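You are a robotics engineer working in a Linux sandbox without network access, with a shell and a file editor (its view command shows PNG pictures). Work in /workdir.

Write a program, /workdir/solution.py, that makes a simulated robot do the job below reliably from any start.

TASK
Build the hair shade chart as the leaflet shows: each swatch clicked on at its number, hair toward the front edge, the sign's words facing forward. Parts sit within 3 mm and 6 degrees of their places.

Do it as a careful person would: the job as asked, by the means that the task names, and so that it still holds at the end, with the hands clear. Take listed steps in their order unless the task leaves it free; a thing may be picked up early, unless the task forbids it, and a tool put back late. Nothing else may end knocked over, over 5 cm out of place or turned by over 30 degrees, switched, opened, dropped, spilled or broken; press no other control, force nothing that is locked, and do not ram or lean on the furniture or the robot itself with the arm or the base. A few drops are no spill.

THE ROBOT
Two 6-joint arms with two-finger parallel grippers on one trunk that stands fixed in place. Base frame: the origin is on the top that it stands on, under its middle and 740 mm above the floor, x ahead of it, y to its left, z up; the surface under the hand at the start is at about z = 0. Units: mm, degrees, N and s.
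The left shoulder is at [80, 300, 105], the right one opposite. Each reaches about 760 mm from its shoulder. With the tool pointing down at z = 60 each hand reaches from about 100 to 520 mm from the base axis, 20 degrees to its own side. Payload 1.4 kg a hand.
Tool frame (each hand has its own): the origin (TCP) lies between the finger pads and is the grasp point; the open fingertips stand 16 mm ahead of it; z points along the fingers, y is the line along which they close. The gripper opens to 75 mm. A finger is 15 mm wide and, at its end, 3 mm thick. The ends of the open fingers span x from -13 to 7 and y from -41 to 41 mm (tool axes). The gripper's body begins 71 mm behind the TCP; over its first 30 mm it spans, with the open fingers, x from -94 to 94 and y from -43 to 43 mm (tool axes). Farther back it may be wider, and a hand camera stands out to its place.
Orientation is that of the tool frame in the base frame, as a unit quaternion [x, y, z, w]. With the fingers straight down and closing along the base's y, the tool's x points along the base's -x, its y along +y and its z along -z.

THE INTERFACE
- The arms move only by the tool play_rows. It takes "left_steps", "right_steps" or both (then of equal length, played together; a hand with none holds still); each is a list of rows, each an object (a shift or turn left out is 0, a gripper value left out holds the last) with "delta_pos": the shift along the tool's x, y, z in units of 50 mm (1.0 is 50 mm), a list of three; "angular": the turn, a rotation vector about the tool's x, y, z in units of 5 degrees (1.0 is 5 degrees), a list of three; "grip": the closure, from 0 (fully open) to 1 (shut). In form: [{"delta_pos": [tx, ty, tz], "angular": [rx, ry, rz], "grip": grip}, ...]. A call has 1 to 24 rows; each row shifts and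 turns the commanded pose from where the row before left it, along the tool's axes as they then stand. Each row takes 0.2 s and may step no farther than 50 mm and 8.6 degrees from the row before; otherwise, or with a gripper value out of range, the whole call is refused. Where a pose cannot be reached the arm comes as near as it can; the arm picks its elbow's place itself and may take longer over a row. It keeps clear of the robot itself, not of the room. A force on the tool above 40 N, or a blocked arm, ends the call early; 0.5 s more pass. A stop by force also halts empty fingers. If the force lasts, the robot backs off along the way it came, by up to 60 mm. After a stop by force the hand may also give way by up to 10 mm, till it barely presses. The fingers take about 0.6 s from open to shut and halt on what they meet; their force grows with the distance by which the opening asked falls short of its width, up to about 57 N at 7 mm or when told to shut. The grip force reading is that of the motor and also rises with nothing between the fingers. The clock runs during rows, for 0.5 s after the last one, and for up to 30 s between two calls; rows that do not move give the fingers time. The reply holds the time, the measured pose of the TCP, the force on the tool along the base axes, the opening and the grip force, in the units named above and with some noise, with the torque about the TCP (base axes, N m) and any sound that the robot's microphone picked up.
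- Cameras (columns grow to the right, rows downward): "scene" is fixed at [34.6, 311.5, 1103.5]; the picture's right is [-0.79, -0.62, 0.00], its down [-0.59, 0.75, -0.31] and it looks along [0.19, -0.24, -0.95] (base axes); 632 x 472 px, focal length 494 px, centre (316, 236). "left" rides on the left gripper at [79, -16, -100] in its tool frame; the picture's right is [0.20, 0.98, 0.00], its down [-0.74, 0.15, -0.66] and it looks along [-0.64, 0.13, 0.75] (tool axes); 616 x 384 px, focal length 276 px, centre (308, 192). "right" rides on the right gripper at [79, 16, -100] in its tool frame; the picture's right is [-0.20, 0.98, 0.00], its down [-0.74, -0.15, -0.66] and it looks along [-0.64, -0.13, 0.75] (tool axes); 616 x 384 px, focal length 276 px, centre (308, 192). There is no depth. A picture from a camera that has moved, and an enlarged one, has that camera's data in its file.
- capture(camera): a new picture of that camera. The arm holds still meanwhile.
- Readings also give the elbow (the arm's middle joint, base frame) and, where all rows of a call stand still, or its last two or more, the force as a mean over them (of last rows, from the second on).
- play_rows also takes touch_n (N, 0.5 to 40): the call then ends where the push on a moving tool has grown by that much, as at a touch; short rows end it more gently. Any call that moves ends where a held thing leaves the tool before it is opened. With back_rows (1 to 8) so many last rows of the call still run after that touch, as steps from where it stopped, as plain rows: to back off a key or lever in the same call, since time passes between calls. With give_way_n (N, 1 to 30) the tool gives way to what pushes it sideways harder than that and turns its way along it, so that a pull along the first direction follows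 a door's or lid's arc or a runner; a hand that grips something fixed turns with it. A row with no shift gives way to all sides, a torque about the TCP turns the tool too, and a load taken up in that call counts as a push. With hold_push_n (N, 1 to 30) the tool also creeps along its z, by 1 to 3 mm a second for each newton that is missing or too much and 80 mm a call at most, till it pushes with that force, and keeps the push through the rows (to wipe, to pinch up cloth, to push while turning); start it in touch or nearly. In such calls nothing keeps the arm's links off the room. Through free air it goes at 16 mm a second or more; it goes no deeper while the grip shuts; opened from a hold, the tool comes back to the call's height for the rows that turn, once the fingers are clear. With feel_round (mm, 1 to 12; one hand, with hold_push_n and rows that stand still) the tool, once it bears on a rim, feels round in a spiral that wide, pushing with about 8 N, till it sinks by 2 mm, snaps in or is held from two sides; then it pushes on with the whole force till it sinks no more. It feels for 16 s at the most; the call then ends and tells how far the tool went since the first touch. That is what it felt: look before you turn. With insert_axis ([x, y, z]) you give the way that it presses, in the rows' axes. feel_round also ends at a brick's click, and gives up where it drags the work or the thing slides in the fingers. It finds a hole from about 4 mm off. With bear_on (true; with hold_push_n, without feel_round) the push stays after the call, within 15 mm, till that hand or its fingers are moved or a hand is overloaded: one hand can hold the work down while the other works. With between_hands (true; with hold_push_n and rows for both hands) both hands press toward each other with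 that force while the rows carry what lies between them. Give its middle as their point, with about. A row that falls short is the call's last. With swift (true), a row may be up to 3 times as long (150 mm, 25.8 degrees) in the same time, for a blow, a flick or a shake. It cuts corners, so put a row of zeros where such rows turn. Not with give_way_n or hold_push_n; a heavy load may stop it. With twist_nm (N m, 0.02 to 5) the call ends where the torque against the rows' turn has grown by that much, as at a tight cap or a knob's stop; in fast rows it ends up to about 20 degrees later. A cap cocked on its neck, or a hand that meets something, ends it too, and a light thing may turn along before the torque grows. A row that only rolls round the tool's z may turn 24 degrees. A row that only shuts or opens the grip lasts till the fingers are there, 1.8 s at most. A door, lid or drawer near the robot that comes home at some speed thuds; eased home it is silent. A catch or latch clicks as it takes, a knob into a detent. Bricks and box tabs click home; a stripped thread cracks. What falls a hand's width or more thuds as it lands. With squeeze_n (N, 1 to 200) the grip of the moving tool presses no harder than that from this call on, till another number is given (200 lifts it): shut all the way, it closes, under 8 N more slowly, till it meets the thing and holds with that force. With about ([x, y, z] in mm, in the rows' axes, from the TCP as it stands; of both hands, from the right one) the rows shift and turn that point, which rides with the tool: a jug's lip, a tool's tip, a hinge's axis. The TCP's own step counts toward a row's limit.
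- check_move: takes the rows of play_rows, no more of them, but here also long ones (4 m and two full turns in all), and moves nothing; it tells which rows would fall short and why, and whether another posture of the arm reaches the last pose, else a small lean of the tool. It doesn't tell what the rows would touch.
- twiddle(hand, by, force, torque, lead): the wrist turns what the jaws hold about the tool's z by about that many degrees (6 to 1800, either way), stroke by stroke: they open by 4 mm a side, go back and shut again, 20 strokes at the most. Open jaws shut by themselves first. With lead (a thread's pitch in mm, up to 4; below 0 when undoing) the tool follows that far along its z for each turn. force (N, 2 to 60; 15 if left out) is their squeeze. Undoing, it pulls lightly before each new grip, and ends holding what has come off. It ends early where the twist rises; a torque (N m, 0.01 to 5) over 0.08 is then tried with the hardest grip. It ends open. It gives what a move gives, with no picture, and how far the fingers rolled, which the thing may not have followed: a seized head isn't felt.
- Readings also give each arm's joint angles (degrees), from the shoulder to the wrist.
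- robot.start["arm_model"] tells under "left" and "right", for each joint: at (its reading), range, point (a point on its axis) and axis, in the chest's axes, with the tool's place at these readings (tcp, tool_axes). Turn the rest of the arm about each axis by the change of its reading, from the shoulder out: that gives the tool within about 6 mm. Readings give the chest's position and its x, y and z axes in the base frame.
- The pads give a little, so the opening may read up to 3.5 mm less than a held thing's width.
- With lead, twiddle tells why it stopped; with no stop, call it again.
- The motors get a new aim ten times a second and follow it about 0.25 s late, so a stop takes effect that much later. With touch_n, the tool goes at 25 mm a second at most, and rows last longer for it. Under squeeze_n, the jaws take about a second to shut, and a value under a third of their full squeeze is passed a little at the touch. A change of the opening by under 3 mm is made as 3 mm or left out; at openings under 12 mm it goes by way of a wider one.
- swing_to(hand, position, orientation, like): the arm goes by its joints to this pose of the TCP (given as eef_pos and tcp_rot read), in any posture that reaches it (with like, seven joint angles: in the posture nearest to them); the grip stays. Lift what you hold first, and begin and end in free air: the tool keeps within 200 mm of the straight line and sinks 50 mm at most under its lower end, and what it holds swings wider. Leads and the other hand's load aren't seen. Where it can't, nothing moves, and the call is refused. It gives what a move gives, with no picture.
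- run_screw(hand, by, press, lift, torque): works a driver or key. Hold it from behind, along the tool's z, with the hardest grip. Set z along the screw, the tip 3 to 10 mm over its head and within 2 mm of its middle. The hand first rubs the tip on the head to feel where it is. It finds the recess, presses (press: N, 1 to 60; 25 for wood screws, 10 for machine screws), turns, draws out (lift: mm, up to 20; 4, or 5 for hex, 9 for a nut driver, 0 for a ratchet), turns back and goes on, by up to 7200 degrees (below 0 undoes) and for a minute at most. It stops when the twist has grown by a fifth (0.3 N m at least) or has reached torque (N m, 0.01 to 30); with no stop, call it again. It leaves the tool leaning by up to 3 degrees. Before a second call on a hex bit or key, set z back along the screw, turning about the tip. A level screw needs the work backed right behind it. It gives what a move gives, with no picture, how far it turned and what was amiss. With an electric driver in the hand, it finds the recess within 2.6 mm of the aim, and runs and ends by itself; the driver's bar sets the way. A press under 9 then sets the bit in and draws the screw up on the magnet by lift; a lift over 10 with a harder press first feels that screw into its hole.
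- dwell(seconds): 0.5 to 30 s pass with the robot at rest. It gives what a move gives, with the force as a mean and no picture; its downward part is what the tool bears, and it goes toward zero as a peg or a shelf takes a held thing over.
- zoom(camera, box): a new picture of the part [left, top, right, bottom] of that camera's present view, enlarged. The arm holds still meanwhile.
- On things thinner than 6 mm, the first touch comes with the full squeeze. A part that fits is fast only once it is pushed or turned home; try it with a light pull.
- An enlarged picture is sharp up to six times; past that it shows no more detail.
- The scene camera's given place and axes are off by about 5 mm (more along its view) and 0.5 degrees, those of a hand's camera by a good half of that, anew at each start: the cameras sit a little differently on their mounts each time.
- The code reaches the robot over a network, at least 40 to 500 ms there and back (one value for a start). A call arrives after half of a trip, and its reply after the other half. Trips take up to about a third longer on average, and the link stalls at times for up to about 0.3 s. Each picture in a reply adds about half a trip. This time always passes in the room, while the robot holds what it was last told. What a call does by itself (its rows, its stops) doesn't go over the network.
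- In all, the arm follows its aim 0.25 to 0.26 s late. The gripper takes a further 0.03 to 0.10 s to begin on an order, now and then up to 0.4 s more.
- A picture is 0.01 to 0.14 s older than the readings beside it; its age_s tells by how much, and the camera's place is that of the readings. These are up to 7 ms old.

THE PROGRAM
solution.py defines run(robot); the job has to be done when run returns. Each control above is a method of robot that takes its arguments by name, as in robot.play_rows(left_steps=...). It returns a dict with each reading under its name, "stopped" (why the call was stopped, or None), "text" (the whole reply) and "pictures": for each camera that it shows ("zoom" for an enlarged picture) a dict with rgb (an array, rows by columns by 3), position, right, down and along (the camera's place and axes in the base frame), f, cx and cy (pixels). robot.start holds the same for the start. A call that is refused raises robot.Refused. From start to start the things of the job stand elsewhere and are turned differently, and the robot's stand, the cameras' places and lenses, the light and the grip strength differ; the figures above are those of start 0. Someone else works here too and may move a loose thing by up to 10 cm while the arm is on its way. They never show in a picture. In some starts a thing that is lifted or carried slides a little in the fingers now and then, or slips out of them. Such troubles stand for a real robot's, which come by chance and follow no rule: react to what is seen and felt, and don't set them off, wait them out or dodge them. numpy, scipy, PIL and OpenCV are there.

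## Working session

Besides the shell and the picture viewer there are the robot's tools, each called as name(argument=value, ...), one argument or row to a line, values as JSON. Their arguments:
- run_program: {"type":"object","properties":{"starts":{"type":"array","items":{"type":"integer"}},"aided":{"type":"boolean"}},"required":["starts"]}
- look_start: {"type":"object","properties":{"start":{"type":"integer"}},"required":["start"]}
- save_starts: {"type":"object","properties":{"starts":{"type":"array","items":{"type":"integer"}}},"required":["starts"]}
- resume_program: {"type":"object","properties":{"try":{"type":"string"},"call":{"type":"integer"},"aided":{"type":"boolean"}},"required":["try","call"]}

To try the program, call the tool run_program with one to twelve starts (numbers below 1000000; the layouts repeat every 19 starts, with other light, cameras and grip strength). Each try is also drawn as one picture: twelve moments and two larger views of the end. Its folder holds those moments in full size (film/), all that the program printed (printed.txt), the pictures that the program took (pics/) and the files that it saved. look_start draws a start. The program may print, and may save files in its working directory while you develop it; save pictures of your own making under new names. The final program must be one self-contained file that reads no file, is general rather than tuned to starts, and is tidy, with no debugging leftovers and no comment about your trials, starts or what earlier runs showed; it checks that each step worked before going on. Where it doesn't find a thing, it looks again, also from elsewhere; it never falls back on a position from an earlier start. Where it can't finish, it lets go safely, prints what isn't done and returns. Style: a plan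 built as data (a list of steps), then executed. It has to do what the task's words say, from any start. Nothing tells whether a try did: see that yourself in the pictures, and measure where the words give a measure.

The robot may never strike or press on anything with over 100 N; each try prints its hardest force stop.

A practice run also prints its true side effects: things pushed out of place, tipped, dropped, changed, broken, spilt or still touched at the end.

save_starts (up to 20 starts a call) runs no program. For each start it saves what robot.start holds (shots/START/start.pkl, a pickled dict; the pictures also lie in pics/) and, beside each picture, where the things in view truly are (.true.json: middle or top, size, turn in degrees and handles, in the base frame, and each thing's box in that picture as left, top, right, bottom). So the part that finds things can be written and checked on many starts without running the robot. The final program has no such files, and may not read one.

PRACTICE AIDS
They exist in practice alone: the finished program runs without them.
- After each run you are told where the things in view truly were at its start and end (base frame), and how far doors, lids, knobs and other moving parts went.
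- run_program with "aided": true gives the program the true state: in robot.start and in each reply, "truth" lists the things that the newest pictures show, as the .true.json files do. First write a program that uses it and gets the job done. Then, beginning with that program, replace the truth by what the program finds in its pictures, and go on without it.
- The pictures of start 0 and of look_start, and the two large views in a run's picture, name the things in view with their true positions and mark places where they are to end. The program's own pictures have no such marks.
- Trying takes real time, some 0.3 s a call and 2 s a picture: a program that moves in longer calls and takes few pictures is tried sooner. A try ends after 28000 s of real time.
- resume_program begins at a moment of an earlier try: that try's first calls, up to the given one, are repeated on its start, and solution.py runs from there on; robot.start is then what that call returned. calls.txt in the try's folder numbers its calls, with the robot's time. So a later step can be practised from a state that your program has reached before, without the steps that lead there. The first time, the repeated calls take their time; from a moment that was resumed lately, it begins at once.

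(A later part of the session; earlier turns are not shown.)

```bash
cd /workdir && cut -c1-260 src/d_parts.py; cat src/e_find.py
```

```text
# ---------------------------------------------------------------- the things of the job


def ink(text):
    """Unpacks the darkness (0 to 3) of a print, row by row."""
    return np.frombuffer(zlib.decompress(base64.b64decode(text)), np.uint8).astype(float)


NUMBER_INK = ink(
    "eNrNWO2S4yAMQ+b93/kC/pIN+XE7t712ZrdJXMBYlmwyxo8+APja7yAyJZ7L+sCu55T40SQDcsQz4JnJLaMaxtWwroohHRlvI/A2Ajqf+/hsam9t"
    "ecX7mNvLbeAN6vUOxTbhJXDjsx9CioCyHZ5ArZDM3BPBsbEF4+EIgqNg//ZNjt7fdgdGmQ1rGloDPtX2b7pb+8eia2x45tSNVXfZS91gBSGA+jgi"
    "LygRODu9EppJWRlR0J1LMuoJQ9m5ZzsRLHmwL5AZMAtT2u3FgFytGjKr9JmQi56Oz3V6tW4idfY+wikgviDfw6i/hdZzOBGFg4kURsW2BE5DtAZQ"
    "6tvfya9tmM3gI+QwrGVtZmWw4bP9MSc1yZLn4HB/edw7oxCMoupjeYXgCsD6n4ZxUKuP0AFuoDVsPYyQPoNZFIKcOw2kolHmiGo0FUZKnxu8FK2p"
    "e40q0if4GqguhEYjPVOo6vycmexc7rhklNInxAJOhqCHqCFrUfKGqpeHHb1HcdlGUlCsm0AYBgGFusHkX+faf2RdLZZ5syVjynmjGhM6HzJUy5JV"
    "BLkVsqgOC5A55exeUEoGG6aQeFEFaoUsa5b4CG9Q0l3zyh+Gi55Jlxp1TelPat9FB0ujJ1uYIojc4oaSyZHtg/pmEAZlRAHnQolCHLNciK5skfFi"
    "MOmjIsXShzJtlb4K1KebCYaGLlCEGnzu4SAio1yLiQRdACom4A6baGCPIr7ElfWspEM5oBGeRQxuz03j0DrDEIpQCU5Yko/ZKIVsj1vR+H3pE0ka"
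    "gQ9LsUWkdMGZMzX4xRBfVsFLx9GQtkAldUY3iFwMNpXXGYzea6OvoVkSvaiUbkmx0hNHrGZrY5QUbYrzOzgBtEh9/5BuobU+mk7KGeG21uVLGUXl"
    "R7hKJFR8LGotYXv9cfZ2lWntwFSGtDXOQ5z5PAW9f1R1pREi49DgqkDZo57B/gdQnfLaZI1OjZnU+0xUUhTwzG0Gc5Px47JU8TPmZP9SWkN600Cd"
    "yLBXDaeBT7e0OPBisBxUpdbjVklea86p3wHyBIGfU+oP+4sNdg==").reshape(12, -1)
SIGN_INK = ink(
    "eNq1UwGOwzAIw+b/f74Yk1u6rGt3uqFKSRNsDIGIUwMRl8bV6RUC4PAZdoI5Dc4Dgi8CM3EgHuGvibmKxE6s6zpcuHiDeOAY76Toeifm55XYpCCQ"
    "iof+C/2vYrB4Yu6CBQpXEJkMPIseJVbu9bH0Z8KMVSZ6ndfhDAVi1RZGYFet4FWz9h2K/TozmB6XpuqMCjQWvXz5pNx2YnRz0I4lONpdx1rD9F3Q"
    "kbw9K7K/Ay9gASLObHWuhBKkEVRSmY9+qINynluh1yID/bxOhTYrFrGHZzmtgcou7dHwJNlxvAKPURG+m6L6ASsm4GznDQ79etWpedf1I8OdMfmL"
    "8YvEX6nEPqE3EBsD8A8yfjvqB21vA0w=")

# The leaflet's chart, back row first: the strip's place, its rail's colour and, from the left, each shade's
# number, dot colour and hair colour. Colours are shares of white.
CHART = {
    "natural": (64, (.60, .47, .43), [
        ("1.0", (.24, .23, .24), (.10, .09, .09)), ("4.0", (.39, .30, .27), (.19, .13, .10)),
        ("7.0", (.88, .73, .51), (.61, .46, .30)), ("10.0", (1.0, .98, .92), (.82, .77, .66))]),
    "warm": (-20, (1.0, .66, .43), [
        ("5.6", (.76, .29, .28), (.37, .08, .07)), ("6.4", (.98, .52, .32), (.70, .30, .16)),
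        ("8.3", (1.0, .85, .41), (.70, .49, .19)), ("9.5", (1.0, .78, .85), (.80, .48, .56))]),
    "fashion": (-104, (.58, .43, .80), [
        ("V2", (.48, .31, .79), (.21, .10, .38)), ("B1", (.30, .40, .91), (.16, .24, .58)),
        ("T3", (.31, .78, .80), (.11, .44, .45)), ("S1", (.82, .84, .88), (.42, .43, .46))]),
}
COLUMNS = (78, 26, -26, -78)
WHITE, INK, GOLD, GREEN, WOOD = (.95, .95, .95), "ink", "gold", (.34, .45, .37), (.80, .70, .52)
SLATE, SOOT, PURPLE = (.40, .40, .41), (.30, .27, .27), (.22, .14, .38)
UP, BELOW, FRONT = (0, 0, 1), (0, 0, -1), (-1, 0, 0)
BASE_TOP, PLATE, PEG_X, SOCKET_X, SOCKET_Y, SLOT_FOOT = 16, 4.2, 13, 127.8, 100, 16
UNSEEN = -0.3
PINS = [(row[0] - 4, y) for row in CHART.values() for y in (-109, 109)]


def facing(points, normal):
    return np.c_[points, np.tile(normal, (len(points), 1))]


def coat(box, inset=2.5, step=9):
    """Points with their normals on all faces of a box."""
    box, faces = np.reshape(box, (3, 2)), []
    spans = [np.linspace(lo + inset, hi - inset, max(2, round((hi - lo) / step))) for lo, hi in box]
    for a, side in itertools.product(range(3), range(2)):
        faces.append(facing(grid(*spans[:a], [box[a, side]], *spans[a + 1:]), (2 * side - 1) * np.eye(3)[a]))
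    return np.vstack(faces)


class Entry:
    """One stage of fitting a part: it is aimed at the first pose on the base, coming from some way in front of it,
    and is then led through the others.

    The probes are points of the part. They are aimed within some millimetres in x and y, and the part has gone in
    if they end less than `under` above their final height. If not, the stage is tried again, shifted by the next nudge.
    """

    RING = np.array([(0, 0), (0, 0), (1, 0), (-1, 0), (0, 1), (0, -1), (2, 0), (-2, 0)])

    def __init__(self, poses, probes, within, under, nudges, in_front=0):
        self.poses, self.probes, self.within, self.under = np.array(poses), probes, within, under
        self.nudges, self.in_front = nudges, in_front


class Thing:
    """Something on the table, with its pose T once it has been found.

    paint: (colour, points with normals). stances: the ways it can lie, of which the first `usual` are likely.
    proof, proof_seated: the score of a sighting that leaves no doubt, anywhere and in its seat.
    evidence: how far its last sighting went beyond the proof. glimpse: its pose and score at the scene camera's last check.
    mirages: where, and from where, it seemed to be but was not. blunders: the moves with it that went wrong.
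    rests: the ways it may be set down. pinches: (point, closing axis, width, cost). seat: its place on the base.
    skews: the angles by which the fingers may lean off its faces, which come square as they shut.
    """

    stances = rests = [np.eye(3)]
    pinches, skews, seat, middle, clicks, small = (), [0], None, np.zeros(3), False, False
    swivel, usual, proof, proof_seated, grip_step, rest_fee, put_back = 180, 1, 1.1, 0.95, 7.5, 1, np.eye(4)

    def __init__(self, name):
        self.name, self.blunders, self.mirages = name, [], []
        self.clicked = self.stuck = False
        self.glimpse = np.eye(4), np.inf
        self.lose()

    def lose(self):
        self.T, self.evidence, self.clues, self.seated = None, UNSEEN, [], False

    def dismiss(self):
        """Gives up its pose as a false one."""
        note("  DISMISS", self.name, self.T[:3, 3])  #D
        self.mirages += [(app(T, self.middle), view.T[:3, 3]) for view, T in self.clues[:1]]
        self.lose()

    def core(self):
        """Points spread through its main parts."""
        return app(self.T, np.vstack([grid(*np.linspace(*box.T, 7)[1::2].T) for box in self.shape.boxes[:2]]))

    def share_within(self, other):
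        """How much of it lies within another thing."""
        return (other.shape.distance(app(inv(other.T), self.core())) < 0).mean()

    def marks(self, view, T):
        """How well the fine detail agrees with a pose: above 0 for, below 0 against."""
        return 0.0

    def twins(self):
        """The motions that leave its outer form as it is."""
        return [np.eye(4)]

    def seen_at(self, sighting):
        """Takes a new pose, turned the way that the fine detail in the last few views speaks for."""
        T, self.evidence = sighting.T, sighting.evidence
        clues = [(sighting.view, T)] + self.clues[:3]
        twin = max(self.twins(), key=lambda twin: sum(0.6 ** age * self.marks(v, P @ twin) for age, (v, P) in enumerate(clues)))
        self.T, self.clues = T @ twin, [(v, P @ twin) for v, P in clues]


class Base(Thing):
    swivel = 40
    shape = Shape([block(0, 0, 296, 260, 0, 14), block(0, 0, 292, 256, 14, BASE_TOP)]
                  + [wall for s in (-1, 1) for wall in frame_of(SOCKET_X, s * SOCKET_Y, 26.6, 26.6, 3.9, BASE_TOP, 28)],
                  [(x, y, z, r) for x, y in PINS for z, r in ((29, 2.6), (27.3, 4), (BASE_TOP, 4))],
                  [block(x, y, 6, 6, BASE_TOP, 28.8) for x, y in PINS], bevel=0.2)
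    paint = [(SLATE, facing(grid(np.linspace(-141, 141, 8), np.linspace(-123, 123, 8), [BASE_TOP]), UP))]


class Tray(Thing):
    swivel, proof = 40, 0.95
    shape = Shape([block(0, 0, 320, 270, 0, 6)], lines=[(grid([-154, 154], [-129, 129], [6])[[0, 1, 3, 2, 0]], UP)])
    paint = [(colour, facing(np.r_[grid([-x, x], np.linspace(-y, y, 7), [6]), grid(np.linspace(-x, x, 9), [-y, y], [6])], UP))
             for colour, x, y in ((GREEN, 148, 123), (WOOD, 157, 132))]


class Leaflet(Thing):
    """Its frame lies in the leaning sheet, at the middle of the lower edge."""

    swivel, stances, proof = 10, [Ry(-60)], 0.85
    shape = Shape([(0, 302.4, -210.5, 210.5, -1, 0)], soft=[(0, 300, -205, 205, -3, -1)], bevel=0.1,
                  lines=[(grid([x], [-201, 201], [0]), UP) for x in (7.7, 95.3, 183, 270.6)]
                  + [(grid([x, 270], [y], [0]), UP) for x, y in ((8, 201.5), (8, 100.7), (95, 0), (95, -100.7), (8, -201.5))])
    paint = [(SOOT, facing(np.r_[grid([25, 45, 65], [10, 40, -110, -140], [0]), grid([205, 225], [140, 160], [0])], UP)),
             (SLATE, facing(grid([125, 205], [50, -50, -151], [0]), UP)),
             (WHITE, facing(np.r_[grid([15, 45, 70], [-192, -70, -35, 80, 105]), grid([286], [-30, -80, -130, -190])] @ np.eye(2, 3), UP))]


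class Strip(Thing):
    shape = Shape([block(0, 0, 80, 240, 0, PLATE), (24.2, 40, -120, 120, PLATE, 20)]
                  + [block(PEG_X, y, 10, 10, PLATE, 11.2) for y in COLUMNS],
                  [(-4, y, PLATE, 4.5) for y in (-109, 109)] + [(-19, y, PLATE + 0.1, 9) for y in COLUMNS], bevel=0.75)
    pinches = [((32.1, y, 12.5), 0, 15.8, abs(y) / 150) for y in (0, -52, 52)] + [((PEG_X, y, 12.5), 1, 10, 5) for y in (-26, 26)]
    middle, skews = np.array([14, 0, 6]), [0, -7, 7, -14, 14]

    def __init__(self, row):
        super().__init__(row + " strip")
        x, rail, shades = CHART[row]
        self.seat = shift(x, 0, BASE_TOP)
        self.entries = [Entry([shift(z=z) @ self.seat for z in (16.5, -5)], grid([-4], [-109, 109], [0]), 1, 5, 1.6 * Entry.RING)]
        self.paint = ([(rail, facing(grid([29, 36], [-113, -52, 0, 52, 113], [20]), UP)),
                       (WHITE, facing(grid([-34, -10], [-97, -52, 0, 52, 97], [PLATE]), UP))]
                      + [(dot, facing(grid([-23, -15], [y - 4, y + 4], [PLATE]), UP)) for y, (_, dot, _) in zip(COLUMNS, shades)])


class Swatch(Thing):
    clicks, small, proof, proof_seated = True, True, 1.5, 1.35
    stances = [np.eye(3), Rx(90), Rx(-90), Rx(180), Ry(90)]
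    rests = [np.eye(3), Ry(90)]
    shape = Shape([block(0, 0, 19, 22, 0, 17)], soft=[(-40, -16, -11, 11, 0, 11), (-16, -9, -8, 8, 0, 11), (-48, -40, -7, 7, 0, 5)],
                  lines=[(grid([-5.2, 5.2], [-5.2, 5.2], [0])[[0, 1, 3, 2, 0]], BELOW)],
                  tube=[(-50, 4.9, 2.6, 3), (-46, 7, 3.7, 3.3), (-40, 9.4, 4.5, 3.9), (-34, 11.1, 5, 4.8), (-28, 11.6, 5.4, 5.5),
                        (-20, 10.8, 5.6, 5.9), (-15, 9.3, 5.1, 6.3), (-10, 6.9, 4.4, 6.8)], step=1.5, bevel=0.7)
    pinches = [((-1, 0, 9.5), 1, 22, 0), ((-4, 0, 9.5), 1, 22, 0.02), ((0, 0, 8.5), 2, 17, 0), ((-28, 0, 6.5), 1, 22, 3)]
    middle = np.array([-12, 0, 8])

    def __init__(self, row, column):
        x, _, shades = CHART[row]
        number, _, hair = shades[column]
        super().__init__("swatch " + number)
        self.seat = shift(x + PEG_X, COLUMNS[column], BASE_TOP + PLATE)
        self.entries = [Entry([shift(z=z) @ self.seat for z in (10.5, -7)], np.zeros((1, 3)), 0.8, 2.5, 1.4 * Entry.RING, 4)]
        self.number = NUMBER_INK[4 * list(CHART).index(row) + column]
        self.paint = [(hair, coat((-44, -15, -7, 7, 2, 9))), (INK, facing(grid([0], [-3, 0, 3], [17]), UP)),
                      (WHITE, coat(self.shape.boxes[0], 2))]

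    def marks(self, view, T):
        label, underside = grid(np.linspace(6, -6, 17), np.linspace(9, -9, 25), [17]), grid(*[np.linspace(-7.5, 7.5, 5)] * 2, [0])
        return view.reads(T, label, UP, self.number) + 0.6 * view.reads(T, underside, BELOW, 1.0 * (np.abs(underside).max(1) < 5))


class Post(Thing):
    """Its slot opens toward its own -y. It goes in leaning: one corner dips into the socket and is drawn to its walls."""

    stances, usual, proof, proof_seated, small = [np.eye(3), Ry(90), Ry(20)], 2, 1.5, 0.9, True
    rests = [np.eye(3)] + [Ry(90) @ Rz(turn) for turn in (0, 90, 180, 270)]
    shape = Shape([block(0, 0, 18, 18, 0, 70)], step=1.5, bevel=0.7)
    paint = [(GOLD, coat(shape.boxes[0]))]
    pinches = [((0, 0, z), axis, 18, (54 - z) / 150) for z in (54, 40, 16) for axis in (0, 1)]
    middle = np.array([0, 0, 35])

    def __init__(self, name, side):
        super().__init__(name)
        socket, facing_in = shift(SOCKET_X, side * SOCKET_Y, BASE_TOP), pose(Rz(90 - 90 * side))
        self.seat = socket @ facing_in
        way = [socket @ shift(-out, side * out, z) @ turned_about((-9, 9 * side, 0), Ry(-lean) @ Rx(-side * lean)) @ facing_in
               for out, z, lean in ((-3, 15, 6), (-3, 8, 6), (5, 6, 6), (5, 3, 5), (3, 1, 1), (0, -5, 0))]
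        self.entries = [Entry(way, np.zeros((1, 3)), 1.3, 4, 1.6 * Entry.RING)]

    def twins(self):
        return [turned_about(self.middle, Rx(flip) @ Rz(turn)) for flip in (0, 180) for turn in (0, 90, 180, 270)]

    def marks(self, view, T):
        side = view.contrast(T, grid([0], [-9], np.linspace(22, 64, 8)), (0, -1, 0), (5.8, 0, 0))
        foot = view.contrast(T, grid([0], [-9], [4, 7, 10]), (0, -1, 0), (5.8, 0, 0))
        end = view.contrast(T, grid([-1, 1], [-7, -5], [70]), UP, (5.8, 0, 0))
        return 0.5 * side + 0.5 * end - 0.5 * max(foot, 0)


class Sign(Thing):
    """It goes in one corner at a time, the right one first. Once out of its holder, it is only put back in front of it."""

    grip_step, rest_fee, put_back = 3.75, 5, shift(-34)
    seat = shift(SOCKET_X, 0, BASE_TOP + SLOT_FOOT)
    shape = Shape([block(0, 0, 4, 192, 0, 62)], lines=[([(-2, -95, 9), (-2, 95, 9)], FRONT)], bevel=0.3)
    paint = [(PURPLE, facing(grid([-2], [-90, -50, -25, 0, 25, 50, 90], [5]), FRONT)),
             (INK, facing(grid([-2], np.linspace(-75, 75, 11), [33]), FRONT)),
             (WHITE, np.vstack([facing(grid([2 * s], np.linspace(-90, 90, 7), [18, 57]), (s, 0, 0)) for s in (-1, 1)]))]
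    pinches = [((0, y, 52), 0, 4, abs(abs(y) - 45) / 60) for y in range(-60, 61, 15)]
    middle = np.array([0, 0, 31])

    def __init__(self, name):
        super().__init__(name)
        right, left = corners = grid([0], [-96, 96], [0])
        way = [self.seat @ shift(0, y, z) @ turned_about(right, Rx(roll))
               for y, z, roll in ((2.5, 57.5, 5), (2.5, 44, 5), (-2, 44, 4), (-2, 41, 1), (0, 30, 0), (0, -4, 0))]
        nudges = np.c_[0.9 * np.array([0, 0, 1, -1, 0.5, -0.5, 2, -2, 0, 1.5, -1.5, 3, -3, 0]), [0, 0.7, 1, 1, 2, 2, 1, 1, 3.5, 3, 3, 2, 2, 6]]
        self.entries = [Entry(way[:2], [right], (0.5, 1.2), 50, nudges),
                        Entry(way[2:4], [left], (0.5, 2), 50, nudges * (1, -1)),
                        Entry(way[4:], corners, 2, 4, 1.5 * Entry.RING)]

    @property
    def stances(self):
        return [np.eye(3)] + [Ry(90), Ry(-90)] * bool(self.blunders)

    def marks(self, view, T):
        return view.reads(T, grid([-2], np.linspace(52, 18, 18), np.linspace(88, -88, 89))[:, [0, 2, 1]], FRONT, SIGN_INK)


# ---------------------------------------------------------------- finding things

TABLE = np.array([[70, -600], [660, 680]])


class Relief:
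    """The height of the table and of some (shape, pose) pairs on it, in cells of a millimetre."""

    ORIGIN, SIZE = np.array([-100, -700]), np.array([900, 1450])

    def __init__(self, parts):
        heights = np.zeros(self.SIZE, np.float32)
        for shape, T in parts:
            for box in shape.boxes:
                corners = app(T, grid(*box))
                cells = corners[:, :2] - self.ORIGIN
                lo = np.clip(cells.min(0), 0, self.SIZE - 1).astype(int)
                hi = np.clip(cells.max(0) + 2, lo + 1, self.SIZE).astype(int)
                mask = np.zeros(hi - lo, np.uint8)
                cv2.fillConvexPoly(mask, cv2.convexHull(np.rint(cells - lo)[:, ::-1].astype(np.int32)), 1)
                x, y = np.ogrid[lo[0]:hi[0], lo[1]:hi[1]]
                top = np.full(mask.shape, corners[:, 2].max())
                for n in (T[:3, :3] * np.sign(T[2, :3])).T[np.abs(T[2, :3]) > 0.3]:
                    top = np.minimum(top, ((corners @ n).max() - n[:2] @ self.ORIGIN - n[0] * x - n[1] * y) / n[2])
                heights[x, y] = np.maximum(heights[x, y], top * mask)
        self.maps = {0: (10 * heights).astype(np.int16)}

    def under(self, P, margin=0):
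        """The greatest height within a margin of each point."""
        if margin not in self.maps:
            self.maps[margin] = cv2.dilate(self.maps[0], cv2.getStructuringElement(cv2.MORPH_ELLIPSE, (2 * margin + 1,) * 2))
        ij = np.clip(P[..., :2] - self.ORIGIN + 0.5, 0, self.SIZE - 1).astype(int)
        return self.maps[margin][ij[..., 0], ij[..., 1]] / 10

    def clearance(self, P, margin):
        return (P[..., 2] - self.under(P, margin)).min(-1)


def rested(thing, T, floor, eye):
    """The poses in which a level thing, seen from an eye, may be at rest on what lies under it: level, or tipped over an edge."""
    centre = app(T, thing.middle)
    P = app(T, grid(*np.linspace(thing.shape.lo + 1e-3, thing.shape.hi - 1e-3, 9).T))
    P = P[P[:, 2] < P[:, 2].min() + 0.1]
    ground = floor.under(centre[:2] + 0.92 * (P[:, :2] - centre[:2]))
    planes = [(z, 0, 0) for z in (ground.max(), *floor.under(centre[:2] + grid([-5, 5], [-5, 5])))]
    if np.ptp(ground) > 1:
        planes.append(linprog([1, 0, 0], -np.c_[np.ones(len(P)), P[:, :2] - centre[:2]], -ground,
                              bounds=[(None, None)] + [(-0.4, 0.4)] * 2).x)
    foot, ray = np.r_[centre[:2], P[0, 2]], (eye - centre) / (eye - centre)[2]
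    return [shift(*(z - foot[2]) * ray) @ turned_about(foot, rotv([dy, -dx, 0])) @ T
            for z, dx, dy in np.unique(np.round(planes, 3), axis=0)]


def is_borne(thing, T, floor):
    """Whether a thing neither sinks into what lies under it, nor hangs in the air, nor would tip over."""
    P = app(T, np.vstack([coat(box, 0, 5)[:, :3] for box in thing.shape.boxes]))
    inward, air = 2 * unit((P.mean(0) - P) * (1, 1, 0)), P[:, 2] - floor.under(P, 1)
    footing = cv2.convexHull(np.float32(P[air < max(air.min(), 0) + 1.5, :2]))
    steady = cv2.pointPolygonTest(footing, app(T, thing.middle)[:2].tolist(), True) > -3
    return steady and floor.clearance(P + inward, 0) > -2 and air.min() < 3


def paint_scores(view, thing, R, p):
    """How well the colours of a picture agree with each of many poses."""
    scale = view.f / norm(p.mean(0) - view.T[:3, 3])
    toward = (unit(view.T[:3, 3] - p)[:, None] @ R)[:, 0]
    total = 0
    for colour, points in thing.paint:
        uv = view.project(points[:, :3] @ R.transpose(0, 2, 1) + p[:, None])
        like = np.where(view.shows(uv, 0), view.colours(uv, view.likeness(colour, scale)) / 255, 0.25)
        weight = np.maximum(toward @ points[:, 3:].T, 0) * np.maximum(R[:, 2] @ points[:, 3:].T, 0.35)
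        total += np.sqrt(((like * weight).sum(1) + 0.004) / (weight.sum(1) + 0.01))
    return (total / len(thing.paint)) ** 2


def edge_scores(view, shape, R, p, slack):
    """How near to edges of the picture a shape's own come in each of many poses. The slack is in millimetres."""
    P, D, N1, N2, _ = np.split(np.random.default_rng(0).permutation(shape.edges)[:70], [3, 6, 9, 12], axis=1)
    uv, ahead = (view.project(Q @ R.transpose(0, 2, 1) + p[:, None]) for Q in (P, P + D))
    toward = (unit(view.T[:3, 3] - p)[:, None] @ R)[:, 0]
    width = 1.5 + slack * view.f / norm(view.T[:3, 3] - p)[:, None]
    near = np.maximum(0, 1 - view.edge_gaps(uv, (ahead - uv)[..., ::-1] * [-1, 1]) / width)
    weight = np.maximum(toward @ N1.T, toward @ N2.T) > 0
    return (np.where(view.shows(uv), near, 0.15) * weight).sum(1) / (weight.sum(1) + 1)


def guesses(view, thing, area, stance, floor, keep):
    """Level poses within an area at which the picture has a thing's colours and edges, the best first."""
    rng = np.random.default_rng(0)
    lift, centre = -(thing.shape.corners @ stance[2]).min(), thing.shape.boxes[0].mean(1)
    reach = norm(thing.shape.hi - thing.shape.lo) / 2
    stride = 2 + 0.08 * reach

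    def poses(X):
        R = Rotation.from_rotvec(np.outer(X[:, 2], UP), degrees=True).as_matrix() @ stance
        return R, np.c_[X[:, :2] - (R @ centre)[:, :2], lift + floor.under(X)]

    def best_apart(X, scores, count):
        kept = []
        for _ in range(count):
            kept.append(X[scores.argmax()])
            dx, dy, turn = (X - kept[-1]).T
            away = np.hypot(dx, dy)
            scores = scores - 0.015 * (away < reach) - 3 * ((away < 1.5 * stride) & (np.cos(np.radians(turn)) > 0.94))
        return np.array(kept)

    def proposals(colour, points, count):
        chance = (view.colours(spots, view.likeness(colour, scale)) / 255) ** 4 * view.shows(spots) + 1e-15
        uv = spots[rng.choice(len(spots), count, p=chance / chance.sum())]
        X = np.c_[view.onto(uv, 15)[:, :2], rng.uniform(-1, 1, count) * thing.swivel]
        R, p = poses(X)
        point = (R @ points[rng.integers(len(points), size=count), :3, None])[:, :, 0] + p
        X[:, :2] = np.clip(X[:, :2] + (view.onto(uv, point[:, 2:]) - point)[:, :2], *area)
        return X

    spots = view.project(np.c_[rng.uniform(*area, (100000, 2)), np.full(100000, 15)])
    scale = view.f / norm(np.r_[area.mean(0), 0] - view.T[:3, 3])
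    X = np.vstack([proposals(colour, points, 8000 // len(thing.paint[:2])) for colour, points in thing.paint[:2]])
    scores = paint_scores(view, thing, *poses(X))
    for spread, parents in ((1, 16), (0.6, 12), (0.4, 6), (0.25, 3), (0.12, 2)):
        X = best_apart(X, scores, parents * keep)
        noise = rng.normal(size=(len(X), 40, 3)) * (stride, stride, np.degrees(stride / reach))
        X = np.vstack([X, (X[:, None] + spread * noise).reshape(-1, 3)])
        R, p = poses(X)
        scores = paint_scores(view, thing, R, p) + edge_scores(view, thing.shape, R, p, 0.6 * spread * stride)
    return [pose(R, p) for R, p in zip(*poses(best_apart(X, scores, keep)))]


class Sighting:
    """A thing's pose as fitted to a view, with the evidence of colours, edges and fine detail."""

    def __init__(self, view, thing, T, sigma, blockers=(), axes=None, tries=300):
        border = 3 * max(sigma[:3]) * view.f / norm(T[:3, 3] - view.T[:3, 3]) + 15
        self.view = view.around(app(T, thing.shape.corners), border)
        frame = pose(None, app(T, thing.shape.boxes[0].mean(1))) if axes is None else axes
        self.fit = fit([self.view], [(thing.shape, T)], frame, sigma, blockers, tries, 3)
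        self.T, self.edges = self.fit.move @ T, self.fit.score
        self.paint, self.marks = self.looks_like(thing)
        self.score = self.paint + self.edges + 0.5 * self.marks
        eye = view.T[:3, 3]
        self.shown = self.fit.count / (1 + len(thing.shape.outline(app(inv(self.T), eye))[0]))
        belied = sum(norm(app(self.T, thing.middle) - point) < 12 and norm(eye - source) < 40 for point, source in thing.mirages)
        self.evidence = self.score - thing.proof - 0.4 * belied - 2 * max(0, 0.25 - self.shown)

    def looks_like(self, thing):
        return (paint_scores(self.view, thing, self.T[None, :3, :3], self.T[None, :3, 3])[0],
                max(thing.marks(self.view, self.T @ twin) for twin in thing.twins()))


def search(view, thing, area, floor, blockers=(), keep=6):
    """The likeliest sighting of a thing within an area."""
    found, loose = [], 1.5 + 0.012 * norm(thing.shape.hi - thing.shape.lo)

    def consider(T, sigma, tries=300, doubt=0.0):
        seen = Sighting(view, thing, T, sigma, blockers, tries=tries)
        seen.evidence -= doubt + (0.15 if thing.pinches and not is_borne(thing, seen.T, floor) else 0)
        found.append(seen)
        found.sort(key=lambda seen: -seen.evidence)

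    for tried, stance in enumerate(thing.stances, 1):
        for guess in guesses(view, thing, area, stance, floor, keep):
            for T in rested(thing, guess, floor, view.T[:3, 3]) if thing.pinches else [guess]:
                consider(T, (loose, loose, 0, 0, 0, 18 / loose), doubt=0.1 * (tried > thing.usual))
            if found[0].evidence > 0.35:
                break
        if tried >= thing.usual and found[0].evidence > 0.25:
            return found[0]
    for T in [seen.T for seen in found[:3]] + [thing.T] if thing.pinches else ():
        if T is not None:
            consider(T, (3, 3, 2, *[24 / loose] * 3), 2000, 0.1)
    return found[0]
```

```bash
cd /workdir && cat src/f_arm.py src/g_plan.py
```

```text
# ---------------------------------------------------------------- the arms

PINCH = np.array([-1, 0, 11])
# A finger's sections from its tip on: z, x from, x to, thickness.
FINGER = np.array([(16, -3, 5, 3), (13, -9, 7.4, 3), (6, -14, 7.4, 3.4), (-4.5, -21, 7, 4), (-11, -26, 7.5, 6.3), (-18, -30, 8, 8.5),
                   (-25, -35, 8.5, 11), (-32, -40, 9, 13), (-42, -47, 10, 16), (-53, -54, 13, 21), (-65, -62, 16, 26)])
BODY = np.vstack([grid(np.linspace(-94, 94, 10), np.linspace(-45, 45, 6), [-71]), grid([-94, -50, 0], [-58, 58], [-71, -100]),
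                  grid([60, 85, 108], [-40, -20, 0, 20, 40], [-78, -120]), grid([-85, -5], [-40, 0, 40], [-170, -260])])
REST = np.array([-35, 0, 95, 65, 90, 0.0])
HIDEOUTS = [np.r_[turn, bends] for turn in (-135, -112, -90, -68) for bends in ((35, 45, 80, 90, 0.0), REST[1:])]
STIFFNESS = np.radians([80, 80, 80, 10, 10, 10]) * 1000
SLACK, LAG = np.array([0.3, 0.35, 0.35, 0.5, 0.5, 0.5]), np.array([0.12, 0.33, 0.33, 0.28, 0.25, 0.2])


def finger_points(width):
    return np.vstack([grid(np.linspace(x0, x1, 4), [s * width / 2, s * (width / 2 + thick)], [z])
                      for s in (-1, 1) for z, x0, x1, thick in FINGER])


def finger_shape(width):
    outline = ([(10.3, 17.1, -45), (7, 4, -4.5), (7.4, 3, 12)], [(5.1, 0, 16), (-2.9, 0, 16)], [(-8.9, 0, 13), (-40, 0, -32)])
    return Shape([], soft=[(0, 1, 0, 1, -301, -300)], step=1.5,
                 lines=[([(x, s * (width / 2 + y), z) for x, y, z in line], (1, 0, 0)) for s in (-1, 1) for line in outline])


class Chain:
    """Kinematics of an arm with six joints: turn, three bends, a sideways bend and roll."""

    def __init__(self, model, chest):
        q, self.limits, P = (np.delete(np.array(model[key], float), 2, 0) for key in ("at", "range", "point"))
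        P += chest
        self.side, self.foot = np.sign(model["axis"][0][2]), np.r_[P[0, :2], 0]
        r, _, z = ((P - self.foot) @ Rz(self.side * q[0])).T
        plane = z + 1j * r
        self.shoulder, self.upper, self.fore = plane[1], abs(plane[2] - plane[1]), abs(plane[3] - plane[2])
        self.kink = np.degrees(np.angle(plane[3] - plane[2])) - q[1] - q[2]
        self.wrist = ((plane[4] - plane[3]) / np.exp(1j * np.radians(q[1:4].sum()))).real
        self.tip = np.zeros(3)
        self.tip = app(inv(self.fk(q)), np.add(model["tcp"], chest))

    def joints(self, q):
        """Shoulder, elbow and the two wrist points."""
        slope = np.radians(np.cumsum(q[..., 1:4], -1) + (0, self.kink, 0))
        links = np.exp(1j * slope) * (self.upper, self.fore, self.wrist)
        plane = self.shoulder + np.cumsum(np.concatenate([0 * links[..., :1], links], -1), -1)
        turn = np.radians(self.side * q[..., :1])
        return self.foot + np.stack([plane.imag * np.cos(turn), plane.imag * np.sin(turn), plane.real], -1)

    def fk(self, q):
        arm = np.stack([self.side * q[..., 0], q[..., 1:4].sum(-1), self.side * (q[..., 4] - 90)], -1)
        roll = Rotation.from_rotvec(self.side * q[..., 5:] * UP, degrees=True)
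        T = np.tile(np.eye(4), q.shape[:-1] + (1, 1))
        T[..., :3, :3] = (Rotation.from_euler("ZYX", arm, degrees=True) * roll).as_matrix()
        T[..., :3, 3] = self.joints(q)[..., 3, :] + T[..., :3, :3] @ self.tip
        return T

    def ik(self, T):
        """Joint angles for poses. Out of reach, the elbow comes out straight."""
        R = T[..., :3, :3]
        x, y, z = np.moveaxis(T[..., :3, 3] - R @ self.tip - self.foot, -1, 0)
        turn = np.arctan2(y, x)
        c, s = np.cos(turn)[..., None], np.sin(turn)[..., None]
        out, across = c * R[..., 0, :] + s * R[..., 1, :], c * R[..., 1, :] - s * R[..., 0, :]
        pitch = np.arctan2(out[..., 2], R[..., 2, 2]) % (2 * np.pi)
        span = z + 1j * np.hypot(x, y) - self.wrist * np.exp(1j * pitch) - self.shoulder
        bend = np.arccos(np.clip((abs(span) ** 2 - self.upper ** 2 - self.fore ** 2) / (2 * self.upper * self.fore), -1, 1))
        lift, elbow = np.angle(span / (self.upper + self.fore * np.exp(1j * bend))), bend - np.radians(self.kink)
        return np.degrees(np.stack([self.side * turn, lift, elbow, pitch - lift - elbow,
                                    np.pi / 2 - self.side * np.arcsin(np.clip(across[..., 2], -1, 1)),
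                                    self.side * np.arctan2(across[..., 0], across[..., 1])], -1))

    def room(self, q):
        """Degrees left to the nearest joint limit; a nearly straight elbow counts as one."""
        return np.minimum(np.minimum(q - self.limits[:, 0], self.limits[:, 1] - q).min(-1), (q[..., 2] + self.kink - 10) / 3)

    def jacobian(self, q):
        """The tool's twist, in its own axes, for a degree of each joint."""
        return np.array([to_twist(T) for T in inv(self.fk(q)) @ self.fk(q + 0.01 * np.eye(6))]).T / 0.01


class Correction:
    """Where the tool truly is for given joint readings, learnt from pictures by a Kalman filter.

    The state holds the stand's offset, each joint's offset and sag, and a smooth remainder at the tool.
    """

    WAVES = 40

    def __init__(self, chain):
        rng = np.random.default_rng(0)
        self.chain, self.phases = chain, rng.uniform(0, 2 * np.pi, self.WAVES)
        self.waves = rng.normal(size=(self.WAVES, 6)) / (25, 30, 50, 40, 40, 70)
        sigma = np.r_[10, 10, 2, 0.3, 0.3, 0.6, np.tile([1.8, 0.4, 0.4, 0.4, 0.4], 6), 1, 1, 1, 0.3, 0.3, 0.3,
                      np.tile([1.5, 1.5, 1, 0.3, 0.3, 0.3], self.WAVES) * np.sqrt(2 / self.WAVES)]
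        self.x, self.P = np.zeros(len(sigma)), np.diag(sigma ** 2)

    def terms(self, q):
        loads = np.r_[1, np.sin(np.radians(np.r_[np.cumsum(q[1:4]), q[4] - 90]))]
        return loads, np.r_[1, np.cos(self.waves @ q + self.phases)]

    def errors(self, q):
        loads, waves = self.terms(q)
        return from_twist(self.x[:6]), self.x[6:36].reshape(6, 5) @ loads, from_twist(waves @ self.x[36:].reshape(-1, 6))

    def tool(self, q):
        stand, offsets, rest = self.errors(q)
        return stand @ self.chain.fk(q + offsets) @ rest

    def readings(self, T, near):
        """The joint readings that go with true poses, taking the errors as they are near some readings."""
        stand, offsets, rest = self.errors(near)
        return self.chain.ik(inv(stand) @ T @ inv(rest)) - offsets

    def slopes(self, q):
        T, (loads, waves) = self.tool(q), self.terms(q)
        stand = np.array([to_twist(inv(T) @ from_twist(d) @ T) for d in 0.01 * np.eye(6)]).T / 0.01
        return np.c_[stand, np.kron(self.chain.jacobian(q + self.errors(q)[1]), loads), np.kron(waves, np.eye(6))]

    def doubt(self, q):
        H = self.slopes(q)
        return H @ self.P @ H.T

    def learn(self, q, T, cov):
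        before, noise = self.x, 4 * cov + np.diag([0.4, 0.4, 0.4, 0.12, 0.12, 0.12]) ** 2
        for _ in range(2):
            H = self.slopes(q)
            gain = self.P @ H.T @ inv(H @ self.P @ H.T + noise)
            self.x = before + gain @ (to_twist(inv(self.tool(q)) @ T) + H @ (self.x - before))
        self.P = self.P - gain @ H @ self.P


class Setback(Exception):
    """A move did not do what it should."""


class Link:
    """The robot, with its latest readings and how often it was stopped. Clicks are put down to the part being worked on."""

    def __init__(self, robot):
        self.robot, self.state, self.stops, self.work = robot, robot.start, 0, None

    def call(self, name, **arguments):
        try:
            reply = getattr(self.robot, name)(**arguments)
        except self.robot.Refused as refusal:
            raise Setback(f"{name} was refused: {refusal}") from refusal
        called(name, arguments, reply)  #D
        if "left_eef_pos" in reply:
            self.state = reply
        snapped, popped = (str(reply.get("heard")).rfind(sound) for sound in ("snap", "pop"))
        if self.work and snapped != popped:
            self.work.clicked = snapped > popped
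        if reply.get("stopped") or "out of reach" in reply["text"]:
            self.stops += 1
            raise Setback(reply.get("stopped") or "the arm fell short")
        return reply

    def view(self, camera, zoom=1):
        """A camera's view, put together from enlarged pictures wherever it shows the table."""
        whole = self.call("capture", camera=camera)["pictures"][camera]
        view = View(whole)
        if zoom == 1:
            return view
        tile, uv = view.size / zoom, np.clip(view.project(grid(*np.linspace(*TABLE, 20).T, [0, 80])), 1, view.size - 1)
        cells = np.unique((uv - uv.min(0)) // (tile - 3), axis=0)
        boxes = [np.r_[start, start + tile].tolist() for start in np.minimum(uv.min(0) + cells * (tile - 3), view.size - tile)]
        return View(stitch(whole, [self.call("zoom", camera=camera, box=box)["pictures"]["zoom"] for box in boxes], zoom))


class Arm:
    """One arm. Joint angles are always as read; poses of the tool are always true ones."""

    def __init__(self, link, hand):
        self.link, self.hand = link, hand
        self.chain = Chain(link.state["arm_model"][hand], link.state["chest position"])
        self.correction, self.fix = Correction(self.chain), np.eye(4)
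        self.aim, self.droop, self.anchored = self.q, np.zeros(6), None
        self.held = self.hold = self.first_hold = self.taken_at = None
        view = View(link.state["pictures"][hand])
        view.T = inv(self.read_pose) @ view.T
        fingers = fit([view], [(finger_shape(self.width), np.eye(4))], shift(*view.T[:3, 3]), (2.5, 2.5, 2.5, 0.15, 0.15, 0.15))
        self.mount = inv(fingers.move) @ view.T if fingers.score > 0.5 else view.T

    def reading(self, name):
        return np.array(self.link.state[f"{self.hand}_{name}"], float)

    @property
    def read_pose(self):
        return pose(Rotation.from_quat(self.reading("tcp_rot")).as_matrix(), self.reading("eef_pos"))

    @property
    def q(self):
        return self.chain.ik(self.read_pose)

    @property
    def width(self):
        return float(self.reading("gripper_width"))

    @property
    def tool(self):
        return self.correction.tool(self.q) @ self.fix

    def angles(self, T):
        q = self.q
        for _ in range(3):
            q = self.correction.readings(T @ inv(self.fix), q)
        return q

    def push(self, force, at):
        """How far the joints' aims must lead for a force at a point."""
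        T = self.tool
        wrench = np.r_[force @ T[:3, :3], np.degrees(1) ** -1 * np.cross(at - T[:3, 3], force) @ T[:3, :3]]
        return np.degrees(self.chain.jacobian(self.q).T @ wrench) / STIFFNESS

    def anchor(self):
        """Rows are steps from the commanded pose, which a stop shifts and which slowly drifts. This sets it to a known one again."""
        adrift = gap(self.chain.fk(self.aim), self.read_pose)[0] > 15 or np.abs(self.droop).max() > 1.3
        if adrift or self.anchored != self.link.stops:
            q = self.q
            self.link.call("swing_to", hand=self.hand, position=list(self.reading("eef_pos")),
                           orientation=list(self.reading("tcp_rot")), like=list(self.reading("joint angles")))
            self.aim, self.droop, self.anchored = q, np.zeros(6), self.link.stops

    def play(self, path, width=None):
        """Plays one row for each set of joint angles."""
        limits = self.chain.limits + (0.5, -0.5)
        limits[2, 0] = 5 - self.chain.kink
        aims = [self.aim]
        for q in np.clip(np.array(path) + self.droop, *limits.T):
            distance, angle = gap(self.chain.fk(aims[-1]), self.chain.fk(q))
            aims += list(np.linspace(aims[-1], q, int(max(distance / 48, angle / 8.3)) + 2)[1:])
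        poses = self.chain.fk(np.array(aims))
        rows = [{"delta_pos": list(x[:3] / 50), "angular": list(x[3:] / 5)} for x in map(to_twist, inv(poses[:-1]) @ poses[1:])]
        if width is not None:
            rows[0]["grip"] = float(np.clip(1 - width / 75, 0, 1))
        for first in range(0, len(rows), 24):
            self.link.call("play_rows", **{self.hand + "_steps": rows[first:first + 24]})
        self.aim = aims[-1]

    def paced(self, corners, speed):
        """Rows through some sets of joint angles, at a share of the top speed, with a soft start and end."""
        corners = [self.aim - self.droop] + list(corners)
        fine = np.vstack([np.linspace(a, b, 20) for a, b in zip(corners, corners[1:])])
        poses = self.chain.fk(fine)
        steps = inv(poses[:-1]) @ poses[1:]
        turns = np.degrees(Rotation.from_matrix(steps[:, :3, :3]).magnitude())
        effort = np.r_[0, np.cumsum(np.maximum(norm(steps[:, :3, 3]) / 47, turns / 8.1) + 1e-6)] / speed
        count = np.arange(int(effort[-1] + 2.7))
        marks = np.cumsum(np.minimum(1, 0.37 * (1 + np.minimum(count, count[::-1]))))
        return np.array([np.interp(marks / marks[-1] * effort[-1], effort, joint) for joint in fine.T]).T

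    def shaken(self, q):
        """Rows that sway round some joint angles less and less, which leaves no joint stuck by friction."""
        return q + np.outer([1, -0.8, 0.62, -0.48, 0.36, -0.26, 0.17, -0.09, 0], 1.7 * SLACK * (1, 1, -1, 1, 1, 1))

    def straight(self, poses, speed):
        """Rows along straight lines through some poses, each joint's aim leading by what its friction takes."""
        poses = [self.correction.tool(self.aim - self.droop) @ self.fix, *poses]
        path = self.paced([self.angles(between(A, B, s)) for A, B in zip(poses, poses[1:]) for s in (1 / 3, 2 / 3, 1)], speed)
        trends = itertools.accumulate(np.diff([self.q, *path], axis=0), lambda trend, step: np.clip(trend + step / 0.4, -1, 1),
                                      initial=np.zeros(6))
        return path + LAG * np.array(list(trends))[1:]

    def glide(self, T, speed=0.25, width=None):
        self.play(self.straight([T], speed), width)

    def settle(self, *poses, width=None):
        """Brings the tool to a pose nearby, by way of others, as closely as its friction allows."""
        q = self.angles(poses[-1])
        if self.chain.room(q) < 0:
            raise Setback("it is out of reach")
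        path = self.straight(poses, 0.22)[:-1] if gap(self.tool, poses[-1])[0] > 5 else []
        self.play([*path, *self.shaken(q)], width)
        note("   settle", to_twist(inv(poses[-1]) @ self.tool), q - self.q, self.droop)  #D
        distance, miss = gap(self.tool, poses[-1])[0], q - self.q
        if distance > 9:
            self.anchored = None
            raise Setback("the hand is held up")
        if distance < 4.5 or self.tool[2, 3] < poses[-1][2, 3] - distance / 2:
            self.droop = self.droop + 0.8 * miss - 0.45 * np.clip(miss, -0.25, 0.25)
        self.anchor()

    def grip(self, width):
        self.play([self.aim - self.droop] * 2, width)

    def mask(self, view, q):
        """Masks the arm, at some joint angles, in another camera's view."""
        joints = np.vstack([self.chain.foot, self.chain.joints(q)])
        for a, b in zip(joints, joints[1:]):
            view.cover(np.vstack([end + grid(*[[-38, 38]] * 3) @ Rz(self.chain.side * q[0]).T for end in (a, b)]))
        view.cover(app(self.correction.tool(q), np.vstack([BODY, finger_points(self.width)])))

    def view(self, zoom=1):
        """A picture of the hand's camera with the gripper masked."""
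        view, T = self.link.view(self.hand, zoom), self.tool
        view.T = T @ self.mount
        for finger in np.split(finger_points(self.width), 2):
            view.cover(app(T, finger[finger[:, 2] > -5]), 3 * zoom)
            view.cover(app(T, finger[finger[:, 2] < -4]), 4 * zoom)
        view.cover(app(T, grid([-94, 5], [-60, 60], [-66, -80])), 5 * zoom)
        return view


# ---------------------------------------------------------------- what is where, and how to move it

ROBOT = Shape([], soft=[block(0, 0, 116, 116, 0, 70), block(0, 0, 80, 80, 0, 1000)]
              + [block(60, y, *size) for y in (-300, 300) for size in ((96, 50, 0, 150), (76, 76, 0, 150), (50, 96, 0, 150), (80, 210, 0, 20))])
HOLDER = Shape([], soft=[block(0, y, 30, 16, 0, 14) for y in (-70, 70)])
HOVER = 30


class World:
    def __init__(self, parts):
        self.base, self.leaflet, self.trays = Base("base"), Leaflet("leaflet"), [Tray("left tray"), Tray("right tray")]
        self.parts, self.things = parts, [self.base, *self.trays, self.leaflet, *parts]
        self.fixtures = [(ROBOT, np.eye(4))]

    def shapes(self, things=None, without=None):
        return [(t.shape, t.T) for t in (self.things if things is None else things) if t.T is not None and t is not without]

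    def loose(self):
        return [part for part in self.parts if not part.seated]

    def doubtful(self):
        return [thing for thing in self.trays + self.loose() if thing.evidence < 0]

    def chart(self):
        return [self.base] + [part for part in self.parts if part.seated]

    def untangle(self):
        """Of two parts that seem to take up the same room, dismisses the less certain."""
        for weak, strong in itertools.combinations(sorted(self.loose(), key=lambda part: part.evidence), 2):
            if len(self.shapes([weak, strong])) == 2 and max(weak.share_within(strong), strong.share_within(weak)) > 0.15:
                weak.dismiss()

    def floor(self):
        return Relief(self.shapes(self.trays + self.chart()))

    def relief(self, *without):
        return Relief(self.shapes([thing for thing in self.things if thing not in without]) + self.fixtures)

    def seat(self, thing):
        return self.base.T @ thing.seat

    def in_place(self, thing):
        return thing.T is not None and (np.abs(to_twist(inv(self.seat(thing)) @ thing.T)) < (5.5, 5.5, 4, 7, 7, 7)).all()

    def way_in(self, thing):
        """The poses that a part passes on its way to its seat, from where it first hovers."""
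        poses = self.base.T @ np.concatenate([entry.poses for entry in thing.entries])
        return [shift(-1 - thing.entries[0].in_front, 0, 10) @ poses[0], *poses]


class Grips:
    """Ways to hold a thing: the tool's poses in its frame, the widths between the fingers and what each costs."""

    def __init__(self, thing, skew):
        rows, askew = [], turned_about(PINCH, Rx(skew)) @ shift(z=-0.16 * abs(skew))
        for (point, axis, width, cost), sign, angle in itertools.product(thing.pinches, (1, -1), np.arange(0, 360, thing.grip_step)):
            y = sign * np.eye(3)[axis]
            z = rotv(y * np.radians(angle)) @ np.eye(3)[axis - 1]
            R = np.c_[np.cross(y, z), y, z]
            rows.append((pose(R, point - R @ PINCH) @ askew, width, cost + (skew / 9) ** 2))
        self.poses, self.widths, self.costs = map(np.array, zip(*rows))

    def rate(self, arm, T, others, relief):
        """What it costs an arm to hold the thing at a pose, and to reach some others, in each way; infinite where it can't."""
        cost = np.full(len(self.poses), np.inf)
        tools = T @ self.poses
        ok = np.flatnonzero((tools[:, 2, 2] < -0.3) & (np.abs(tools[:, 2, 1]) < 0.6))
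        near = np.clip(arm.chain.ik(pose(Ry(-15) @ DOWN, T[:3, 3])), *arm.chain.limits.T)
        q = arm.correction.readings(np.array([T, *others])[:, None] @ self.poses[ok], near)
        room = arm.chain.room(q).min(0)
        ok, q, room = ok[room > 2], q[0, room > 2], room[room > 2]
        if not len(ok):
            return cost
        tools = tools[ok]
        fingers = finger_points(2) + np.multiply.outer(self.widths[ok] / 2, np.sign(finger_points(2)) * (0, 1, 0))
        fingers[:, 1::2, 1] += 3.5 * np.sign(fingers[:, 1::2, 1])
        fingers, body = app(tools, fingers), app(tools, BODY)
        tight, close, wide = (relief.clearance(fingers, margin) for margin in (1, 4, 10))
        shanks = fingers[:, finger_points(2)[:, 2] < -15]
        brushing = sum(fee * (relief.clearance(shanks, margin) < 3) for margin, fee in ((4, 1.5), (10, 1.5), (15, 0.6)))
        barely, above = (relief.clearance(body, margin) for margin in (1, 10))
        lever = norm((arm.chain.joints(q)[:, 2] - app(tools, PINCH[None])[:, 0])[:, :2])
        level_gaze = np.maximum(0, (tools @ arm.mount)[:, 2, 2] + 0.35)
        value = (self.costs[ok] + 1.5 * level_gaze + 0.08 * np.maximum(0, 8 - room) + (lever / 190) ** 2 + 0.02 * np.maximum(0, q[:, 0] - 70)
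                 + 0.25 * (close < 0) + 0.1 * (wide < 0) + brushing + 0.02 * np.clip(20 - above, 0, 20) + 4 * (above < 7))
        cost[ok] = np.where((tight > 0) & (barely > 4), value, np.inf)
        return cost


# Taking a thing with one arm and grip, and setting it down at a target, which is its seat if the move is final.
Move = collections.namedtuple("Move", "cost thing arm grip width target final")


class Handling:
    """What it costs to take a thing, and to hold it elsewhere, with each arm and grip."""

    def __init__(self, world, arms, thing, ignoring=()):
        self.arms, self.thing, self.relief = arms, thing, world.relief(thing, *ignoring)
        self.skewed, self.seat = [Grips(thing, skew) for skew in thing.skews], world.seat(thing)
        corners = app(thing.T, thing.shape.corners)
        unsunk = shift(z=max(0, self.relief.under(corners).min() - corners[:, 2].min())) @ thing.T
        takings = np.array([self.rate(unsunk, skew=k) for k in range(len(self.skewed))])
        self.taking, self.best_skew = takings.min(0), takings.argmin(0)
        self.seating = self.rate(self.seat, world.way_in(thing))
        self.hindrance = min(self.taking.min(), 10) + min(self.seating.min(), 10)
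        for blunder in thing.blunders:
            alike = (self.skewed[0].poses[:, :3, :3] * blunder.grip[:3, :3]).sum((1, 2)) > 2.95
            self.taking += np.concatenate([(arm is blunder.arm) * (0.2 + 0.5 * alike) for arm in arms])

    def rate(self, T, others=None, skew=0):
        return np.concatenate([self.skewed[skew].rate(arm, T, others or [shift(z=HOVER) @ T], self.relief) for arm in self.arms])

    def resting(self, places):
        return np.array([self.rate(T) for T in places]).reshape(len(places), len(self.taking))

    def cheapest(self, targets, costs):
        """The best move, if there is any, to one of some targets, given what each arm and grip cost from there on."""
        costs = self.taking + costs
        if not np.isfinite(costs).any():
            return None
        row, column = np.unravel_index(costs.argmin(), costs.shape)
        grips = self.skewed[self.best_skew[column]]
        hand, k = divmod(column, len(grips.poses))
        return Move(costs.min(), self.thing, self.arms[hand], grips.poses[k], grips.widths[k], targets[row], targets[row] is self.seat)


def headroom(thing, T, tool):
    """How far a tool at a thing must rise for its fingers to pass over it."""
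    return max(HOVER, app(T, thing.shape.corners)[:, 2].max() - app(tool, PINCH)[2] + 16)


def resting_places(thing, rests, relief, middle):
    """Free, level poses, well within the table's ends, at which a thing can be set down to be taken anew, with their costs."""
    spots = grid(np.arange(110, 520, 12), np.arange(-520, 620, 12))
    level = relief.under(spots)
    anchors = np.r_[grid([130, 330], [-440, -170, 330, 480]), [(140, -40), (140, 70), (230, -140), (330, -300), thing.T[:2, 3]]]
    places, fees = [], []
    for stance, yaw in itertools.product(rests, range(0, 360, 20)):
        T = pose(Rz(yaw) @ stance)
        T[:3, 3] = -np.r_[app(T, thing.middle)[:2], app(T, thing.shape.corners)[:, 2].min()]
        size = thing.shape.hi - thing.shape.lo
        foot = app(T, grid(*(np.linspace(lo, lo + s, int(s / 16) + 2) for lo, s in zip(thing.shape.lo, size))))
        foot = spots[:, None] + foot[foot[:, 2] < 0.1, :2]
        free = ((relief.under(foot) == level[:, None]) & (relief.under(foot, 10) == level[:, None])).all(1) & (level < 8)
        free &= (np.abs(foot[..., 1] - middle[1]) < 510).all(1)
        roomy = (relief.under(foot, 18) == level[:, None]).all(1)
        if free.any():
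            for k in np.unique((norm(spots - anchors[:, None]) + 1e6 * ~free + 40 * ~roomy).argmin(1)):
                places.append(shift(*spots[k], level[k]) @ T)
                fees.append(thing.rest_fee + 0.1 * ~roomy[k] + 0.1 * (level[k] == 0) + norm(spots[k] - thing.T[:2, 3]) / 3000)
    return places, np.reshape(fees, (-1, 1))


def onward_move(world, arms, thing):
    """The first move of the cheapest way to a thing's seat, by way of resting places if need be."""
    ways = Handling(world, arms, thing)
    best = ways.cheapest([ways.seat], ways.seating[None])
    for rests, patience in (thing.rests[:1], 0.2), (thing.rests, 1.8):
        if best and best.cost < ways.taking.min() + thing.rest_fee + patience:
            break
        places, fees = resting_places(thing, rests, ways.relief, world.base.T[:3, 3])
        there, from_grip = ways.resting(places), ways.seating
        for _ in range(4):
            from_place = fees + (there + from_grip).min(1, keepdims=True)
            from_grip = np.minimum(from_grip, (there + from_place).min(0, initial=np.inf))
        best = ways.cheapest([ways.seat, *places], np.vstack([ways.seating, there + from_place]))
    return best


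def clearing_move(world, arms, thing):
    """If loose parts are much in a thing's way, a move that sets aside the one that is most to blame."""
    def spot(part):
        return app(part.T, part.middle)

    def hindrance(ignoring):
        return Handling(world, arms, thing, ignoring).hindrance

    loose = [part for part in world.loose() if part.T is not None]
    near = [part for part in loose if part.small and part is not thing and not world.in_place(part)
            and norm(spot(part) - [spot(thing), world.seat(thing)[:3, 3]]).min() < 140]
    if not near or hindrance([]) < hindrance(near) + 1.3:
        return None
    for part in sorted(near, key=lambda part: hindrance([part]) - hindrance([other for other in near if other is not part]))[:2]:
        ways = Handling(world, arms, part)
        places, fees = resting_places(part, part.rests[:2], ways.relief, world.base.T[:3, 3])
        others = np.array([spot(other) for other in loose + [thing] * 2 if other is not part])
        crowding = [[2 * np.maximum(0, 1 - norm(others - app(T, part.middle)) / 150).sum()] for T in places]
        move = ways.cheapest(places, ways.resting(places) + fees + np.reshape(crowding, fees.shape))
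        if move and ways.taking.min() < hindrance([]) - hindrance(near) + 0.5:
            return move
    return None


def route(arm, goal, relief, width):
    """Joint angles to pass through, so that the hand and its load stay above everything on the way."""
    points = np.vstack([finger_points(arm.width), finger_points(width), BODY])
    if arm.held:
        points = np.vstack([points] + [app(arm.hold, coat(box, 0, 14)[:, :3]) for box in arm.held.shape.boxes])
    ends, options = np.array([arm.aim - arm.droop, goal]), []
    stand, offsets, rest = arm.correction.errors(goal)
    for tuck, rise in [*itertools.product([0], (0, 2.5, 5, 8, 12, 17)), *itertools.product((0.4, 1), (5, 15, 25))]:
        corners = ends + tuck * (REST - ends) * (0, 1, 1, 1, 1, 0) - rise * np.eye(6)[1]
        free = relief.clearance(app(stand @ arm.chain.fk(np.linspace(*corners, 40) + offsets) @ rest, points), 10)
        options.append((min((free - 13 * np.minimum(1, 0.3 + 3 * np.sin(np.linspace(0, np.pi, 40)))).min(), 0) - 0.3 * len(options), corners))
    return [*max(options, key=lambda option: option[0])[1], goal]
```

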